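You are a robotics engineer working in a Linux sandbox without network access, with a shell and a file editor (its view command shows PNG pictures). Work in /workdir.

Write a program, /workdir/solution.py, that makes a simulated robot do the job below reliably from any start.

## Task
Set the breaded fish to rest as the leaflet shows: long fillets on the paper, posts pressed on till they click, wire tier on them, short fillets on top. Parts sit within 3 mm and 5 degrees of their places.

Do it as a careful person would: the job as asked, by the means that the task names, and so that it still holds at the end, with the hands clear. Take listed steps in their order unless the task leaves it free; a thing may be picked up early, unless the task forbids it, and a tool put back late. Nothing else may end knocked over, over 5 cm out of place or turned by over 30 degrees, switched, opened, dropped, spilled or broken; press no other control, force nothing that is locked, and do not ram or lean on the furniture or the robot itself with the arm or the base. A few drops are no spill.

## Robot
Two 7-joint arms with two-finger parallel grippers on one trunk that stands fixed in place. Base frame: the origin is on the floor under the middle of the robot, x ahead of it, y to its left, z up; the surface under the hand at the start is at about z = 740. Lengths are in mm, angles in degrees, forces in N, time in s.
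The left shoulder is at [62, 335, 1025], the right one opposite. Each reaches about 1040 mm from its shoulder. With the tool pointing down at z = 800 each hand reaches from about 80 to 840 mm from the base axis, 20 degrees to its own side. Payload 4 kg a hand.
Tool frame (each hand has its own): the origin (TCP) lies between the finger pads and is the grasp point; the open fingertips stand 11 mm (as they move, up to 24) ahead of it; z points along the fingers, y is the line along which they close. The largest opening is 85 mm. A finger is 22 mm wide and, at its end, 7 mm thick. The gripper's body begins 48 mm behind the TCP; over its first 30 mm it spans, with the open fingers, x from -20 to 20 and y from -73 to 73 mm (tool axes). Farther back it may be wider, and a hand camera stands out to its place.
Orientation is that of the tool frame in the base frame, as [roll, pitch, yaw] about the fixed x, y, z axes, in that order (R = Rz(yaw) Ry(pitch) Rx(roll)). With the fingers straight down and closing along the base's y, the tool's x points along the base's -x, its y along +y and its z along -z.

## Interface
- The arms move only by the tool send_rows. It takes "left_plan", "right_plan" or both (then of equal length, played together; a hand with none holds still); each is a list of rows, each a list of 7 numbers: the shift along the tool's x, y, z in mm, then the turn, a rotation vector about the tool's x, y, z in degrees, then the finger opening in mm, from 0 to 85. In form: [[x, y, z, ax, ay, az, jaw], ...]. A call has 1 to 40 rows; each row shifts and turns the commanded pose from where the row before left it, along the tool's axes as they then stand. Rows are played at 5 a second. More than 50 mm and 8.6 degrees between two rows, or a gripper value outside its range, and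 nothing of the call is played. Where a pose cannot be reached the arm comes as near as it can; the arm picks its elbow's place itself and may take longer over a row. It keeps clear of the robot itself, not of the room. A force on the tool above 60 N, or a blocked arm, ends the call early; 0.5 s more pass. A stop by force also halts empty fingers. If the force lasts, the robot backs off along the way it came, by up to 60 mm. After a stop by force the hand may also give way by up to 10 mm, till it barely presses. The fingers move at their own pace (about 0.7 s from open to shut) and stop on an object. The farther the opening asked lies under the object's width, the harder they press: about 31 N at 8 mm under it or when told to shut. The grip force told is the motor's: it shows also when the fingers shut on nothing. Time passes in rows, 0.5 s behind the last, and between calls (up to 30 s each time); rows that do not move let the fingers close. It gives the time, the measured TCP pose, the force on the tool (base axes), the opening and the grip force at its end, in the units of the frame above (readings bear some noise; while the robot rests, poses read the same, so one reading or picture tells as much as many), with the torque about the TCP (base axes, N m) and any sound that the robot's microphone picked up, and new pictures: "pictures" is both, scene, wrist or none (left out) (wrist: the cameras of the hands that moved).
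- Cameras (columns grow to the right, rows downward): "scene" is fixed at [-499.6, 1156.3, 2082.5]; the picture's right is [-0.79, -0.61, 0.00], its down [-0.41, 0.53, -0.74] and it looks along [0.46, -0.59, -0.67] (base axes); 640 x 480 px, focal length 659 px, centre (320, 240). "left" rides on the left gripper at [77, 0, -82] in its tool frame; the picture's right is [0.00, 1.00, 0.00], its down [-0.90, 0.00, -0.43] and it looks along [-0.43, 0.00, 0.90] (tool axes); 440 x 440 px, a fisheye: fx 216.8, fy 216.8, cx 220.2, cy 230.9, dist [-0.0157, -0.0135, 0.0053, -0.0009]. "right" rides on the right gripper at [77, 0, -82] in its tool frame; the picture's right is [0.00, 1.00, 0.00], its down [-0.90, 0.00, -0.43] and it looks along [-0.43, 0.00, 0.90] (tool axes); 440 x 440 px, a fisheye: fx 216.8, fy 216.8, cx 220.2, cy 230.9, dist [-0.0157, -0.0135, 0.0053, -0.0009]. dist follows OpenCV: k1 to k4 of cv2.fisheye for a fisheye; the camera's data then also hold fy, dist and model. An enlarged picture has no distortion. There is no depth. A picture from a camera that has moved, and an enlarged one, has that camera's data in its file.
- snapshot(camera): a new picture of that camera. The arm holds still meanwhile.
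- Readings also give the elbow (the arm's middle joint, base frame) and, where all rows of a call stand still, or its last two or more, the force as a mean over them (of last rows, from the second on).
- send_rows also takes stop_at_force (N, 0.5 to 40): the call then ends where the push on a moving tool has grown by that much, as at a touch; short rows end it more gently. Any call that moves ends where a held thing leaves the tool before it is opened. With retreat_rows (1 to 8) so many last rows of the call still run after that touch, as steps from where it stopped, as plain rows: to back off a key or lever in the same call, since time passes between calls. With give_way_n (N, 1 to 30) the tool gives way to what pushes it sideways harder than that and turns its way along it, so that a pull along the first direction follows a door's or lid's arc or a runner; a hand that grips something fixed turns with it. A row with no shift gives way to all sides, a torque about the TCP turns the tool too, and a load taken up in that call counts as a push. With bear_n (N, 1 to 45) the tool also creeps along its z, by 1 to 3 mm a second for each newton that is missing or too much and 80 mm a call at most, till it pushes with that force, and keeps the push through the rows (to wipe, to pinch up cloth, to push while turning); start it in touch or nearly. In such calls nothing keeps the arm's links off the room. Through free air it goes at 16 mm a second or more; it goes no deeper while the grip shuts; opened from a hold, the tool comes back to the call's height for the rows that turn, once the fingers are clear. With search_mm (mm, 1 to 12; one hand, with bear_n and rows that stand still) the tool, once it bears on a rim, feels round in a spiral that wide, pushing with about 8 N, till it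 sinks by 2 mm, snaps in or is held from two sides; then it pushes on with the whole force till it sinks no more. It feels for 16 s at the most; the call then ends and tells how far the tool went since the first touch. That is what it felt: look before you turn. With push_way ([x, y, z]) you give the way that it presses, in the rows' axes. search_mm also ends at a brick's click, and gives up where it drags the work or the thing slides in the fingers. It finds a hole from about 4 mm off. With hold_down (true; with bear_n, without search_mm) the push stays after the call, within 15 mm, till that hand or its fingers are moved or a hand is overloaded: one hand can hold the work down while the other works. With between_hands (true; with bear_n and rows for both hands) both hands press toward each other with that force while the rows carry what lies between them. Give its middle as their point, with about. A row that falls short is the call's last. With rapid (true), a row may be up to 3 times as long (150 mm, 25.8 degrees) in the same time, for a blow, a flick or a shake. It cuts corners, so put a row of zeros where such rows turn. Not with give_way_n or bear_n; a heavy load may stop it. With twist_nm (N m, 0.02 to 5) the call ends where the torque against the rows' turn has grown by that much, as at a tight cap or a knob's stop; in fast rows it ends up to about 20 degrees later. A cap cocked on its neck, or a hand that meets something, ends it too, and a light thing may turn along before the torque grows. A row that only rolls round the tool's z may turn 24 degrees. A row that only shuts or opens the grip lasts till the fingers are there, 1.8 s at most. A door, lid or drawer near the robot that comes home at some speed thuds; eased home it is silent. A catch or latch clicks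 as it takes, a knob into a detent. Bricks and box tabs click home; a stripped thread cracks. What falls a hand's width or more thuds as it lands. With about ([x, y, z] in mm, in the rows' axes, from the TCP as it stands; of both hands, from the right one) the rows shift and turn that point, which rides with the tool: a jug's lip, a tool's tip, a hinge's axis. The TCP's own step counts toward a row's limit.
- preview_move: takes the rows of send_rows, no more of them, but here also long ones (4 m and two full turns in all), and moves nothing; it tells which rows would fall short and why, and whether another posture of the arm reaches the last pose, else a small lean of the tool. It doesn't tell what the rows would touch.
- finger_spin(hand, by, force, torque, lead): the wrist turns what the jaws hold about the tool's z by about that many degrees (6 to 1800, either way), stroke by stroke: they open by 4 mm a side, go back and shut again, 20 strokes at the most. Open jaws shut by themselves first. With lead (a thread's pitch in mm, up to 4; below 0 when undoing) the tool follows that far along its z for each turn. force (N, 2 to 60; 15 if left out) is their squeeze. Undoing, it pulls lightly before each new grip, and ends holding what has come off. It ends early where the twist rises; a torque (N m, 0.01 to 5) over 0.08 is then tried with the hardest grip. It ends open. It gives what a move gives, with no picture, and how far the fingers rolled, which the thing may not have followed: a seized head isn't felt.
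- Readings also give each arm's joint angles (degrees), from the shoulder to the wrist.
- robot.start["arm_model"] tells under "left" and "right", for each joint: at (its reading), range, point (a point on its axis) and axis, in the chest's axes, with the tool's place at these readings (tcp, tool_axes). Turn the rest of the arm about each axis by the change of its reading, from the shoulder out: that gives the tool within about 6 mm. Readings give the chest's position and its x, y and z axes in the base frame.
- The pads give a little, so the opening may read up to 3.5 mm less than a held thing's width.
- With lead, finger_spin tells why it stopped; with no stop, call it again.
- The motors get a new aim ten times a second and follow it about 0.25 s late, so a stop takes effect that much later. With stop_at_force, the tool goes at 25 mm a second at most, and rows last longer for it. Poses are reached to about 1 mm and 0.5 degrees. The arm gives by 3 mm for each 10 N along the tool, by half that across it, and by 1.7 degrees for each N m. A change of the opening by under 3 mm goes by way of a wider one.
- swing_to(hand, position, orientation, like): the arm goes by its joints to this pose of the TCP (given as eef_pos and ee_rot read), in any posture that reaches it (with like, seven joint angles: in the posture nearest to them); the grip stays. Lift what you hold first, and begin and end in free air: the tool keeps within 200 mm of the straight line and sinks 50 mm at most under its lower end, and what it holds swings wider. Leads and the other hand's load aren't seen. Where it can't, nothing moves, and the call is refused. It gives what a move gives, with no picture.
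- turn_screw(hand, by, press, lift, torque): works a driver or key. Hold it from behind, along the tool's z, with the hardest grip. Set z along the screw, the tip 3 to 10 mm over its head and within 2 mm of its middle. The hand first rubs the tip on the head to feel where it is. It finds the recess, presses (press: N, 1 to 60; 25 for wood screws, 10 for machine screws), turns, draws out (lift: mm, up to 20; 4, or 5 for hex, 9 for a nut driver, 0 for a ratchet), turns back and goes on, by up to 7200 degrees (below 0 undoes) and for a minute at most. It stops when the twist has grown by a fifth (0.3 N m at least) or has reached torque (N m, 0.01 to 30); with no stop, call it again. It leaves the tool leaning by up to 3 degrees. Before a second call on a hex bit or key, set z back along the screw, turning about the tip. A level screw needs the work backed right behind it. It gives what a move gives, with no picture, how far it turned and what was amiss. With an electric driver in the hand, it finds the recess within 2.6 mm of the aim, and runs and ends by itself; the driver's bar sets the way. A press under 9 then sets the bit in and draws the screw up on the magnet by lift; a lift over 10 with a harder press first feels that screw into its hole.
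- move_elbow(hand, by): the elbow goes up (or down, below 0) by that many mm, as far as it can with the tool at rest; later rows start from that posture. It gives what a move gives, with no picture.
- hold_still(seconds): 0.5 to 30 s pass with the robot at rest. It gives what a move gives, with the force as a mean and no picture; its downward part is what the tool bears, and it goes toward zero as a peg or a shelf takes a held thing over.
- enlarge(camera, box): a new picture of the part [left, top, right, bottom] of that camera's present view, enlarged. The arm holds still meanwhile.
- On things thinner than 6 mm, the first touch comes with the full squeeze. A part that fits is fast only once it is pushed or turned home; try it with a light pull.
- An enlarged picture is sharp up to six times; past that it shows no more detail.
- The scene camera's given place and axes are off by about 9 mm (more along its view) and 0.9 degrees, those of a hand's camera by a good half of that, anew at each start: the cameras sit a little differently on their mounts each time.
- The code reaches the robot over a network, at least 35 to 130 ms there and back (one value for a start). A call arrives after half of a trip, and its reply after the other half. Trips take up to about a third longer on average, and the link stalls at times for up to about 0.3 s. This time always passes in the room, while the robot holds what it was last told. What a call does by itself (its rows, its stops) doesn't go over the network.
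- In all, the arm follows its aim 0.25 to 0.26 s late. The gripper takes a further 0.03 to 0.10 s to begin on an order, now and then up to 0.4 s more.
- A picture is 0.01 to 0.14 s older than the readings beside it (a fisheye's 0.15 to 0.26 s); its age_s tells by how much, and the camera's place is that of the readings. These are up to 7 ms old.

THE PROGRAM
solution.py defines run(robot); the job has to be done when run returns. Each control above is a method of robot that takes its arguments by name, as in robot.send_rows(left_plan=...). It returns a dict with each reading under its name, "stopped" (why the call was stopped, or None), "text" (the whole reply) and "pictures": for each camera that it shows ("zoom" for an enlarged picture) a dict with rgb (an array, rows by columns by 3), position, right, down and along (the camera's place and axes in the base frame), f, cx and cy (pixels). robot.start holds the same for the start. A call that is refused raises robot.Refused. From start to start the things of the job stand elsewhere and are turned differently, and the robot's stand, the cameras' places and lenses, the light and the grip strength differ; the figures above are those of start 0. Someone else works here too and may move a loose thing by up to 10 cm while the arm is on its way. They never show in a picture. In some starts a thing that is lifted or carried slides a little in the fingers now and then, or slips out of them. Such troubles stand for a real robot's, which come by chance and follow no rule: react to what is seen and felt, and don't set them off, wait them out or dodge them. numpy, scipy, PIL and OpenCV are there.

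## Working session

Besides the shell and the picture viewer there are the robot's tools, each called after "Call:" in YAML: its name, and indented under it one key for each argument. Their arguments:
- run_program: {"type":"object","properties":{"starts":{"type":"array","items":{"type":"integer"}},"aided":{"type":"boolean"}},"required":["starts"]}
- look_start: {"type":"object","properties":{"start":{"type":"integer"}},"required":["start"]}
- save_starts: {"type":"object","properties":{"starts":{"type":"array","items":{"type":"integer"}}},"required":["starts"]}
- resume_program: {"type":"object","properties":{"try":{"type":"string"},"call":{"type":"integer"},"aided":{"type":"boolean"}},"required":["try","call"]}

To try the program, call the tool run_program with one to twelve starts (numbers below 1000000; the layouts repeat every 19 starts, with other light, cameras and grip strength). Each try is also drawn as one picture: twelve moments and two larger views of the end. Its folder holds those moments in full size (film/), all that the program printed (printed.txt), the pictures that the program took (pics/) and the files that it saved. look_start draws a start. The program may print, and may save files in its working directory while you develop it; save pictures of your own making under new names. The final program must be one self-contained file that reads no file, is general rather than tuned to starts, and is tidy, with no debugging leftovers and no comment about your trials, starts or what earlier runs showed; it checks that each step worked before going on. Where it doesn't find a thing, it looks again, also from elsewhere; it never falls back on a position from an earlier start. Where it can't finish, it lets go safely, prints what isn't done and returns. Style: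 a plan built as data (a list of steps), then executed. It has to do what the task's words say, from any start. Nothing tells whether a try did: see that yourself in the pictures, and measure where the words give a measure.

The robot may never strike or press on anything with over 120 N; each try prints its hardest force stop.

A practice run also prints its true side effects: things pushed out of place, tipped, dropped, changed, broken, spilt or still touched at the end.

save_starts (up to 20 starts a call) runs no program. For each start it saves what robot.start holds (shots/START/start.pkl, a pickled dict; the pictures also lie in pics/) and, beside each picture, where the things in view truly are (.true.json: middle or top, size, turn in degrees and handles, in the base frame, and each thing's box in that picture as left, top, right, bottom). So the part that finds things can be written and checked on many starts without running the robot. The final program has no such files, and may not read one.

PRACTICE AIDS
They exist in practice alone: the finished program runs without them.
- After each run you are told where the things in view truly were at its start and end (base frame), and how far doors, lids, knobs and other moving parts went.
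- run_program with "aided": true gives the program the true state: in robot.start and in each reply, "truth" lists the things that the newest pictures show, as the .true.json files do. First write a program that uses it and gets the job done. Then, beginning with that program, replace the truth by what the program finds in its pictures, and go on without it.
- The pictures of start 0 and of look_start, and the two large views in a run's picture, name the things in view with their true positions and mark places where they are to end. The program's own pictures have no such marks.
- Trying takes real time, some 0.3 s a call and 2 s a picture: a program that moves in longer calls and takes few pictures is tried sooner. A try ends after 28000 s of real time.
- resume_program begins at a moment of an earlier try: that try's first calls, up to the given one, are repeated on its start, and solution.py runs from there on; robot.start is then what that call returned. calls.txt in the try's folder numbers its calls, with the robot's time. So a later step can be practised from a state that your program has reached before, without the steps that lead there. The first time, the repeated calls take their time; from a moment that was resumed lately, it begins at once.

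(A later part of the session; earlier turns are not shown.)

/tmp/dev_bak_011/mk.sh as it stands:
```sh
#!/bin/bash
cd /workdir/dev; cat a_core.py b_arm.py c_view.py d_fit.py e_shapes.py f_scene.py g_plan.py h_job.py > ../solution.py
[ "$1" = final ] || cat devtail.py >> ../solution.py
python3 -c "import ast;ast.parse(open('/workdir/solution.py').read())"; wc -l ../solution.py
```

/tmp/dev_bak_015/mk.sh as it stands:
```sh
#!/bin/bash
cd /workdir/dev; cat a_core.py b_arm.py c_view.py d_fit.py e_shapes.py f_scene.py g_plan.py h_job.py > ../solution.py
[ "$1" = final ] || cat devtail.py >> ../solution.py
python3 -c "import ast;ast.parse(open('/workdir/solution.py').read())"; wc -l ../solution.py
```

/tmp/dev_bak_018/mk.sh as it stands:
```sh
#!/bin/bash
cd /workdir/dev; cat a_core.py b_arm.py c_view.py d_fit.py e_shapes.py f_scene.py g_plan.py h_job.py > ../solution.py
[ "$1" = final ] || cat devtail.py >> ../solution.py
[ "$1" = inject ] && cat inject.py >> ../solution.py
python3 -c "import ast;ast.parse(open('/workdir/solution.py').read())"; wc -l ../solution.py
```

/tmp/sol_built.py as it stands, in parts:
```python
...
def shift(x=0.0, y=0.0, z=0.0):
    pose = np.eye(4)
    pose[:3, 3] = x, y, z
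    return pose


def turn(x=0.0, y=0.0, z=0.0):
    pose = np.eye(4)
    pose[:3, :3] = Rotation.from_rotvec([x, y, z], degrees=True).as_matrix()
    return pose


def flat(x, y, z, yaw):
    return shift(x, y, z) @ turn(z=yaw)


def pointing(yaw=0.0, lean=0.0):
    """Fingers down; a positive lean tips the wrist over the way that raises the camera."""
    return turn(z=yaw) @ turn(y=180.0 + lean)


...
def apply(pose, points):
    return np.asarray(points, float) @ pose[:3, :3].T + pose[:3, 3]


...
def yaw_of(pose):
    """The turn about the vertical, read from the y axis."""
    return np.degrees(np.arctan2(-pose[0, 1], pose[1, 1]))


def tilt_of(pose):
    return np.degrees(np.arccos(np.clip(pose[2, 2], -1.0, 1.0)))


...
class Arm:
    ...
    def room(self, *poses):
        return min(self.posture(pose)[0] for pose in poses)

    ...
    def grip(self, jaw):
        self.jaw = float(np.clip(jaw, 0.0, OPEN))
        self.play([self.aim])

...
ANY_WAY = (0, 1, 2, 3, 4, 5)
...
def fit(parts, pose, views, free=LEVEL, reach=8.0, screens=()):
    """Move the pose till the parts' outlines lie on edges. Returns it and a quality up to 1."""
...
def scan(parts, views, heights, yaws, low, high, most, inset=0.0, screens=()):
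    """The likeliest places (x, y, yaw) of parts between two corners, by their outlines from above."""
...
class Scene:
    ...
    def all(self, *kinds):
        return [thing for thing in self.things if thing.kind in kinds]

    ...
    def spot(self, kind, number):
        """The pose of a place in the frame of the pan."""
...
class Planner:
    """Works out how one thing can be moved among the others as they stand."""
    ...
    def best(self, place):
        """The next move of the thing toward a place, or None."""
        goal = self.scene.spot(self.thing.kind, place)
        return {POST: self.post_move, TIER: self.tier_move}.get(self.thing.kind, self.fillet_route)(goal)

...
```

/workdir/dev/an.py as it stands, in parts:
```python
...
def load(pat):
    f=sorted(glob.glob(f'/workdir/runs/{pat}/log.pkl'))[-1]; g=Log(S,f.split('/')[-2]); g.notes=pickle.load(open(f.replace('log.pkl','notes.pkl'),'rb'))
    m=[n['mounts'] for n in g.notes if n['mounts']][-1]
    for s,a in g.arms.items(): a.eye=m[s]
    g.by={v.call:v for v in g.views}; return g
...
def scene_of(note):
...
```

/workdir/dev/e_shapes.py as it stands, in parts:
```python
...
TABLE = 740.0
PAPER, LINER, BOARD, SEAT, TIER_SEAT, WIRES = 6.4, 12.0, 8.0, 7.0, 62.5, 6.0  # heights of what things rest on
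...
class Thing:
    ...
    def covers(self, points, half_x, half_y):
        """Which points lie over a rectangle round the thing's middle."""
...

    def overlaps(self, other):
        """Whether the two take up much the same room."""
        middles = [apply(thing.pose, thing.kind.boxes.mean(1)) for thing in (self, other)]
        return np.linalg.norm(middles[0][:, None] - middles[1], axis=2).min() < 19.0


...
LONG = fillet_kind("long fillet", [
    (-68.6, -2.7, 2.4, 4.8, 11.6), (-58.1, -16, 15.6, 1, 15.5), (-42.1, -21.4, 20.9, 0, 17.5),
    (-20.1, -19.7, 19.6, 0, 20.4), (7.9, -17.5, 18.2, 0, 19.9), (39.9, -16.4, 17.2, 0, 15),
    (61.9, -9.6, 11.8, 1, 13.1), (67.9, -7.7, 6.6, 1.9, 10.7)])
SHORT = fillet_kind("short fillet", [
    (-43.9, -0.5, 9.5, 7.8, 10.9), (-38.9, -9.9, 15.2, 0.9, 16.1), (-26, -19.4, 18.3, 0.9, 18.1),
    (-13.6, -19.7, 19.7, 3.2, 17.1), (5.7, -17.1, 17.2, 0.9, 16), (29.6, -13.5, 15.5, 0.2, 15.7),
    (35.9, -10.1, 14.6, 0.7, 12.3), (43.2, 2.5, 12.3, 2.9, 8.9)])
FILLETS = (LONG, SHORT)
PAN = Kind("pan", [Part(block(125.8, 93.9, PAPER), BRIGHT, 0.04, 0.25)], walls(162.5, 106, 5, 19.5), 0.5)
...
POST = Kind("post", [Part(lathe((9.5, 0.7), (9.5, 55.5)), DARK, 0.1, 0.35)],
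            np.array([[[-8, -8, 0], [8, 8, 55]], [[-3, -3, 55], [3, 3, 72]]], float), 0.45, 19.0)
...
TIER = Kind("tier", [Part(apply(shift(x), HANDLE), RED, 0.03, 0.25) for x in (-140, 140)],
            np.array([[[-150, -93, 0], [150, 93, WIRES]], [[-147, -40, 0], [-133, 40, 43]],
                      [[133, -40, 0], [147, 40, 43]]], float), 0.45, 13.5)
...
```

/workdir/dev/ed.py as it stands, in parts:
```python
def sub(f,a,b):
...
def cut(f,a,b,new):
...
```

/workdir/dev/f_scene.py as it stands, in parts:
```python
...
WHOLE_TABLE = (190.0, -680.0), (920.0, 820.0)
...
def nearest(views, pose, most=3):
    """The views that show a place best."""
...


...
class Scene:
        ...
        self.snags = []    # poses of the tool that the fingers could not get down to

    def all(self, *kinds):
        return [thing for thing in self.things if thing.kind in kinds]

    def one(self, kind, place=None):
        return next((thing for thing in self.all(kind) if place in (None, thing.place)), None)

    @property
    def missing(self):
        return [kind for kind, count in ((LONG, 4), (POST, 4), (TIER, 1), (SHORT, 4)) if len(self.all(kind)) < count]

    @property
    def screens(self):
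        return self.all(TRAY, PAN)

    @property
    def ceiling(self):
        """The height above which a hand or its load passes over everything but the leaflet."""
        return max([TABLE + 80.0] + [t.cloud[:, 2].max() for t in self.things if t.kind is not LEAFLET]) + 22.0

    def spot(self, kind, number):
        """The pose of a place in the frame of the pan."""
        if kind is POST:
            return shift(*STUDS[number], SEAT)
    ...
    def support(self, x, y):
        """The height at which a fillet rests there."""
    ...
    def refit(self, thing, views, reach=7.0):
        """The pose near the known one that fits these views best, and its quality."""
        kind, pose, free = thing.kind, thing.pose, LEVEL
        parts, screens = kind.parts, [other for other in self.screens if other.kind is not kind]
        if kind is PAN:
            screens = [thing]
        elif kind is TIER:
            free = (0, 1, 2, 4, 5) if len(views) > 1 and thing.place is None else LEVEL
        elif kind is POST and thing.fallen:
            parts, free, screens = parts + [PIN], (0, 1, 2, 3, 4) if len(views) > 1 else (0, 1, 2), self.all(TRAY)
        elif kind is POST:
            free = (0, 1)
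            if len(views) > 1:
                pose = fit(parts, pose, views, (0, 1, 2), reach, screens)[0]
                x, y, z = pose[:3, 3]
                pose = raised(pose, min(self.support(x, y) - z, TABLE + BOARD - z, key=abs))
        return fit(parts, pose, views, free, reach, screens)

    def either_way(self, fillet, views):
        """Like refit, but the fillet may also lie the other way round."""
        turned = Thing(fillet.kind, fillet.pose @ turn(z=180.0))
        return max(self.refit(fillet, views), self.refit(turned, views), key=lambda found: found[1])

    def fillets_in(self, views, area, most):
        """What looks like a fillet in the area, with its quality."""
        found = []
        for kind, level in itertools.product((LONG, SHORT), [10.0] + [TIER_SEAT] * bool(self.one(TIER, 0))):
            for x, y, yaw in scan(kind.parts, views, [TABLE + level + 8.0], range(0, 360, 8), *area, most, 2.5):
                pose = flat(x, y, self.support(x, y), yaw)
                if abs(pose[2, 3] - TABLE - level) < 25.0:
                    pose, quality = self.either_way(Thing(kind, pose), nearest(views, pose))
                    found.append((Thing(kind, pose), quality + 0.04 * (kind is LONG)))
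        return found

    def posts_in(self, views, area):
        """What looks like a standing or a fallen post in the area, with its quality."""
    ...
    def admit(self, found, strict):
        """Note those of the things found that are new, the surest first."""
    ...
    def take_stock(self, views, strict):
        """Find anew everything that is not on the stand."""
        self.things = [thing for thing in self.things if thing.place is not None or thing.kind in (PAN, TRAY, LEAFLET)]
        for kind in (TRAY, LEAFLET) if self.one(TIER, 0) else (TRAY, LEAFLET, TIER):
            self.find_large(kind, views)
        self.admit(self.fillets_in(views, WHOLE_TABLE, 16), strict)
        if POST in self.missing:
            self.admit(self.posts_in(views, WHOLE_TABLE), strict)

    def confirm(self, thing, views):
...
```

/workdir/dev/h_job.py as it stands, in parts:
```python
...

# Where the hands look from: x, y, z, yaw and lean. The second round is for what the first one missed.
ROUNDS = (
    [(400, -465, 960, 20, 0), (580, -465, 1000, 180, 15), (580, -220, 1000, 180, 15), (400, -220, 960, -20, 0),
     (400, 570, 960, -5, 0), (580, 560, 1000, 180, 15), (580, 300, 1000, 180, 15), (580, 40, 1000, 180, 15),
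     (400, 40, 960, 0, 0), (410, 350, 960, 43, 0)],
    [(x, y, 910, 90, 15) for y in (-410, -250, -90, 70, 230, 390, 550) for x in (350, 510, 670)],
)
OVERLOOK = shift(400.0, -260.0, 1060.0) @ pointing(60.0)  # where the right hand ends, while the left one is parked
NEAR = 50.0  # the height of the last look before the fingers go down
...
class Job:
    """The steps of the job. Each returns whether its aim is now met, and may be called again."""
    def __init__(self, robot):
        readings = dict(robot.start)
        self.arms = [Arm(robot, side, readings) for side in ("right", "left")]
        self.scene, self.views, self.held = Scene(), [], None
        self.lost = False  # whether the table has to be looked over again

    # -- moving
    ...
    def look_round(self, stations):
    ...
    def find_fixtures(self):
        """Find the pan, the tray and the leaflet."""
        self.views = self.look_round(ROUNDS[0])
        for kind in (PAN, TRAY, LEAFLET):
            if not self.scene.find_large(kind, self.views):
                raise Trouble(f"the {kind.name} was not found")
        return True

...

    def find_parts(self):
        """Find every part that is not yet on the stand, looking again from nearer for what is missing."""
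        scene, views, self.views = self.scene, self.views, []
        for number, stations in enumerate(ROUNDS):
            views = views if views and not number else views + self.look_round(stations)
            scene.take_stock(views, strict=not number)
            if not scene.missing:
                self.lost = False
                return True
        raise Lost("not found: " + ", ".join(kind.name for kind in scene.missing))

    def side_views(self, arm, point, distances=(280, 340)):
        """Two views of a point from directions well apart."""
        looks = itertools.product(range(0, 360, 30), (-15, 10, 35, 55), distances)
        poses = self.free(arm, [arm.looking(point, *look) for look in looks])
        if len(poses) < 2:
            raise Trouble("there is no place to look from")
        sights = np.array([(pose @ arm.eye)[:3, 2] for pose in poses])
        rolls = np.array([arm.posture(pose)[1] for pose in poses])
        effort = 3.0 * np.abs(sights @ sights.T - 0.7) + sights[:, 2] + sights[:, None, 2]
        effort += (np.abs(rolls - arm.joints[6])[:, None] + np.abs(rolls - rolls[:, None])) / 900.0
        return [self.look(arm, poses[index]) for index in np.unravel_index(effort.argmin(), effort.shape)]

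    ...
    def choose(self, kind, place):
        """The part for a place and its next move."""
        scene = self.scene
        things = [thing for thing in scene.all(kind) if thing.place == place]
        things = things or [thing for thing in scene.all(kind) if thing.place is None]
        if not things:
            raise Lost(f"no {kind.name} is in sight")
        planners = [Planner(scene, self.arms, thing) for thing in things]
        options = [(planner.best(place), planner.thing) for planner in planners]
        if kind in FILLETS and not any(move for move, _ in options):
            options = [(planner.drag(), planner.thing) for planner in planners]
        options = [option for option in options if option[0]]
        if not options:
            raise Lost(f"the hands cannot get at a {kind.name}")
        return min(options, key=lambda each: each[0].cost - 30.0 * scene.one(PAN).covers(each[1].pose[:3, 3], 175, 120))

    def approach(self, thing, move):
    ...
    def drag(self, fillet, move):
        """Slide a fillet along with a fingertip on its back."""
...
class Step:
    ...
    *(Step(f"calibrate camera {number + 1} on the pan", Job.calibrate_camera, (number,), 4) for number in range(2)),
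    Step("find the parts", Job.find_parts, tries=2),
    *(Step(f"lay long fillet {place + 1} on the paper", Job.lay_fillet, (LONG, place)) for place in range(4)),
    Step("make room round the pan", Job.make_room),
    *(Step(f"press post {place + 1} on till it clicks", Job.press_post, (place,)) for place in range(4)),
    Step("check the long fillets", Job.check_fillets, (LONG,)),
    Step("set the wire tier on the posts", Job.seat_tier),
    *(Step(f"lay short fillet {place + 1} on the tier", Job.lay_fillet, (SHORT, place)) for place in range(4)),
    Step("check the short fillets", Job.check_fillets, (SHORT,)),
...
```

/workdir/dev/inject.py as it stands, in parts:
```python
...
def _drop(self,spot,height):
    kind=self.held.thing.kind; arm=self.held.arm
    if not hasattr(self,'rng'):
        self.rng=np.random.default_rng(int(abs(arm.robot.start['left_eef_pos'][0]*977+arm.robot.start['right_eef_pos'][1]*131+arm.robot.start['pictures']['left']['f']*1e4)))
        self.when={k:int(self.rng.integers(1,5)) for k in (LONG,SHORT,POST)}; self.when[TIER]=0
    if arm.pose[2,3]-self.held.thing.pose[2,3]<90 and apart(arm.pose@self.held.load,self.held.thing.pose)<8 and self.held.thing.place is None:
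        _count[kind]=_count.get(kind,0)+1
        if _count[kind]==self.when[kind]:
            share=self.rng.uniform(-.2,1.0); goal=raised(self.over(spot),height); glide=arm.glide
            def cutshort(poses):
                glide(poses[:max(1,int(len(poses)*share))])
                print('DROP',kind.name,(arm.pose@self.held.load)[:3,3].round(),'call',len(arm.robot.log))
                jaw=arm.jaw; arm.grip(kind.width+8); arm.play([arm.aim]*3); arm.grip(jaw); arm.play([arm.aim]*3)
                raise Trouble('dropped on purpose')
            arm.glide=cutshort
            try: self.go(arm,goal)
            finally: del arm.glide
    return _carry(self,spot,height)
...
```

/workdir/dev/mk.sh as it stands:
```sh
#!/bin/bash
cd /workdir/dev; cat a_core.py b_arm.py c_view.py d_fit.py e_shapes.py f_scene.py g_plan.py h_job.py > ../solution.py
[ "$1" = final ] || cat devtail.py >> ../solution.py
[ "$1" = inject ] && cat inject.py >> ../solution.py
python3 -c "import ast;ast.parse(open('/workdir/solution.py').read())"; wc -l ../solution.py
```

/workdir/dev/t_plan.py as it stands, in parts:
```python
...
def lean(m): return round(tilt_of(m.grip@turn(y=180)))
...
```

```bash
cd /workdir/dev; export OMP_NUM_THREADS=1 OPENBLAS_NUM_THREADS=1; cat ed.py; python3 - <<'EOF'
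from ed import *
sub('e_shapes.py','''    @property
    def fallen(self):
        return tilt_of(self.pose) > 20.0
''','''    @property
    def fallen(self):
        return self.kind is POST and tilt_of(self.pose) > 20.0

    @property
    def propped(self):
        """Whether it is a fillet that rests on a rim or on another fillet."""
        return self.kind in FILLETS and tilt_of(self.pose) > 0.1
''')
sub('e_shapes.py','''        return np.linalg.norm(middles[0][:, None] - middles[1], axis=2).min() < 19.0''',
'''        return np.linalg.norm((middles[0][:, None] - middles[1]) * [1.0, 1.0, 1.4], axis=2).min() < 19.0''')
sub('f_scene.py','''        elif kind is POST and thing.fallen:
''','''        elif thing.propped and len(views) > 1:
            pose, quality = fit(parts, pose, views, ANY_WAY, reach, screens)
            roll = np.degrees(np.arctan2(pose[2, 0], pose[2, 2]))  # an outline tells too little of it
            return pose @ shift(z=10.0) @ turn(y=roll) @ shift(z=-10.0), quality
        elif thing.fallen:
''')
sub('f_scene.py','''    def either_way(self, fillet, views):
        """Like refit, but the fillet may also lie the other way round."""
        turned = Thing(fillet.kind, fillet.pose @ turn(z=180.0))
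        return max(self.refit(fillet, views), self.refit(turned, views), key=lambda found: found[1])
''','''    def either_way(self, fillet, views, reach=7.0):
        """Like refit, but the fillet may also lie the other way round."""
        turned = Thing(fillet.kind, fillet.pose @ turn(z=180.0))
        return max((self.refit(each, views, reach) for each in (fillet, turned)), key=lambda found: found[1])
''')
sub('f_scene.py','''        for kind, level in itertools.product((LONG, SHORT), [10.0] + [TIER_SEAT] * bool(self.one(TIER, 0))):
            for x, y, yaw in scan(kind.parts, views, [TABLE + level + 8.0], range(0, 360, 8), *area, most, 2.5):
                pose = flat(x, y, self.support(x, y), yaw)
                if abs(pose[2, 3] - TABLE - level) < 25.0:
                    pose, quality = self.either_way(Thing(kind, pose), nearest(views, pose))
                    found.append((Thing(kind, pose), quality + 0.04 * (kind is LONG)))
        return found
''','''        for kind, level in itertools.product(FILLETS, self.levels):
            for x, y, yaw in scan(kind.parts, views, [level + 8.0], range(0, 360, 8), *area, most, 2.5):
                pose = flat(x, y, self.support(x, y), yaw)
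                if abs(pose[2, 3] - level) < 25.0:
                    pose, quality = self.either_way(Thing(kind, pose), nearest(views, pose))
                    found.append((Thing(kind, pose), quality + 0.04 * (kind is LONG)))
        return found

    def propped_in(self, views, kind):
        """What looks like a fillet that rests on a rim or on another fillet, with its quality."""
        found = []
        for level in self.levels:
            for x, y, yaw in scan(kind.parts, views, [level + 25.0], range(0, 360, 8), *WHOLE_TABLE, 12, 2.5):
                fillet = Thing(kind, flat(x, y, level + 14.0, yaw) @ turn(x=1.0))
                near = nearest(views, fillet.pose, 4)
                for reach in (14.0, 7.0):
                    fillet.pose, quality = self.either_way(fillet, near, reach)
                found.append((fillet, quality - 0.08 - 0.2 * (len(near) < 2)))
        return found
''')
sub('f_scene.py','''    @property
    def ceiling(self):''','''    @property
    def levels(self):
        """About how high fillets may lie."""
        return [TABLE + 10.0] + [TABLE + TIER_SEAT] * bool(self.one(TIER, 0))

    @property
    def ceiling(self):''')
sub('f_scene.py','''        if POST in self.missing:
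            self.admit(self.posts_in(views, WHOLE_TABLE), strict)
''','''        for kind in self.missing:
            if kind is POST:
                self.admit(self.posts_in(views, WHOLE_TABLE), strict)
            elif kind in FILLETS and not strict:
                self.admit(self.propped_in(views, kind), strict)
''')
cut('h_job.py','# Where the hands look from','OVERLOOK = ','''# Where the hands look from: x, y, z, yaw and lean. The close rounds take turns for what the first one missed.
FIRST_ROUND = [
    (400, -465, 960, 20, 0), (580, -465, 1000, 180, 15), (580, -220, 1000, 180, 15), (400, -220, 960, -20, 0),
    (400, 570, 960, -5, 0), (580, 560, 1000, 180, 15), (580, 300, 1000, 180, 15), (580, 40, 1000, 180, 15),
    (400, 40, 960, 0, 0), (410, 350, 960, 43, 0)]
CLOSE_ROUNDS = [[(x, y, 910, yaw, 15) for y in range(first, 600, 160) for x in xs]
                for first, xs, yaw in ((-410, (350, 510, 670), 90), (-490, (310, 460, 610), -90))]
''')
sub('h_job.py','self.look_round(ROUNDS[0])','self.look_round(FIRST_ROUND)')
sub('h_job.py','''        self.lost = False  # whether the table has to be looked over again
''','''        self.close_rounds = itertools.cycle(CLOSE_ROUNDS)
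        self.lost = False  # whether the table has to be looked over again
''')
cut('h_job.py','    def find_parts(self):','    def side_views(','''    def find_parts(self):
        """Find the parts that are not yet on the stand, looking again from nearer for what is missing."""
        scene = self.scene
        views, self.views = self.views or self.look_round(FIRST_ROUND), []
        scene.take_stock(views, strict=True)
        if scene.missing:
            scene.take_stock(views + self.look_round(next(self.close_rounds)), strict=False)
        self.lost = False
        return not scene.missing

''')
sub('h_job.py','''        return min(options, key=lambda each: each[0].cost - 30.0 * scene.one(PAN).covers(each[1].pose[:3, 3], 175, 120))
''','''        in_the_way = [thing for thing in things if thing.propped or scene.one(PAN).covers(thing.pose[:3, 3], 175, 120)]
        return min(options, key=lambda option: option[0].cost - 30.0 * (option[1] in in_the_way))
''')
EOF
grep -n "fallen" [a-h]_*.py; sed -n '/^OVERLOOK/,+3p' h_job.py
```

```text
def sub(f,a,b):
    s=open(f).read(); assert s.count(a)==1,(f,a,s.count(a)); open(f,'w').write(s.replace(a,b))
def cut(f,a,b,new):
    s=open(f).read(); i=s.index(a); j=s.index(b,i) if b else len(s); open(f,'w').write(s[:i]+new+s[j:])
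e_shapes.py:35:    def fallen(self):
f_scene.py:150:        elif thing.fallen:
f_scene.py:189:        """What looks like a standing or a fallen post in the area, with its quality."""
g_plan.py:112:        """A post may be turned about its own axis; a fallen one is gripped askew and so stood up."""
g_plan.py:115:        if self.thing.fallen:
h_job.py:225:        views = self.side_views(arm, planned[:3, 3], (200, 250)) if thing.fallen else []
OVERLOOK = shift(400.0, -260.0, 1060.0) @ pointing(60.0)  # where the right hand ends, while the left one is parked
NEAR = 50.0  # the height of the last look before the fingers go down
DROOP = 3.0  # by about this angle the tier sags when it hangs by one handle
```

```bash
cd /workdir/dev; export OMP_NUM_THREADS=1 OPENBLAS_NUM_THREADS=1; python3 - <<'EOF'
from ed import *
sub('h_job.py','''        self.lost = False
        return not scene.missing
''','''        if scene.missing:
            print("Not in sight: " + ", ".join(kind.name for kind in scene.missing))
        self.lost = False
        return not scene.missing
''')
sub('h_job.py','Job.find_parts, tries=2)','Job.find_parts, tries=3)')
sub('h_job.py','''    Step("make room round the pan", Job.make_room),
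''','''    Step("check the long fillets", Job.check_fillets, (LONG,)),
    Step("make room round the pan", Job.make_room),
''')
sub('h_job.py','''    Step("check the long fillets", Job.check_fillets, (LONG,)),
    Step("set the wire''','''    Step("check the long fillets before they are covered", Job.check_fillets, (LONG,)),
    Step("set the wire''')
sub('inject.py',"self.when={k:int(self.rng.integers(1,5)) for k in (LONG,SHORT,POST)}; self.when[TIER]=0","self.when={k:int(self.rng.integers(1,5)) for k in (LONG,SHORT)}; self.when[TIER]=self.when[POST]=0")
sub('inject.py',"uniform(-.2,1.0)","uniform(.1,.9)")
EOF
cat > t_pr2.py <<'EOF'
from an import *
import time
for r,lo,p in (('017_start116',149,(564,-211,781)),('017_start104',161,(613,-106,768)),('017_start127',285,(462,142,761))):
    g=load(r); n=[n for n in g.notes if n['name']=='take_stock' and n['calls'][0]>lo][1]
    hi=n['calls'][0]; views=[v for v in g.views if lo+3<v.call<=hi]; sc=scene_of(n); t=time.time()
    sc.take_stock(views,False); print(r,'t',round(time.time()-t),[k.name for k in sc.missing])
    for th in sc.all(*FILLETS):
        if th.propped:
            P=Planner(sc,[g.arms['right'],g.arms['left']],th); m=P.best(3) or P.drag()
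            print('   ',th.kind.name,apply(th.pose,[0,0,10.5]).round(),round(yaw_of(th.pose)),round(tilt_of(th.pose),1),m and (m.arm.side,m.jaw,m.cost,m.grip[:3,3].round(),m.spot[:3,3].round()))
g=load('016_start100')
for rnd in CLOSE_ROUNDS:
    print(len(rnd),sum(g.arms['left' if y>0 else 'right'].room(shift(x,y,z)@pointing(yaw,lean))>2 for x,y,z,yaw,lean in rnd))
EOF
timeout 550 python3 -u t_pr2.py
```

```text
017_start116 t 54 ['long fillet']
    long fillet [ 564. -211.  783.] 119 1.8 ('right', 58.0, 0.0, array([ 0., -2., 25.]), array([90.,  0.,  6.]))
017_start104 t 80 ['long fillet']
017_start127 t 93 []
    long fillet [461. 142. 763.] 176 6.6 ('right', 0.0, 85.0, array([-0., -4., 44.]), array([43., -4., 13.]))
21 21
21 21
```

```bash
cd /workdir/dev; ./mk.sh inject
```

```text
1737 ../solution.py
```

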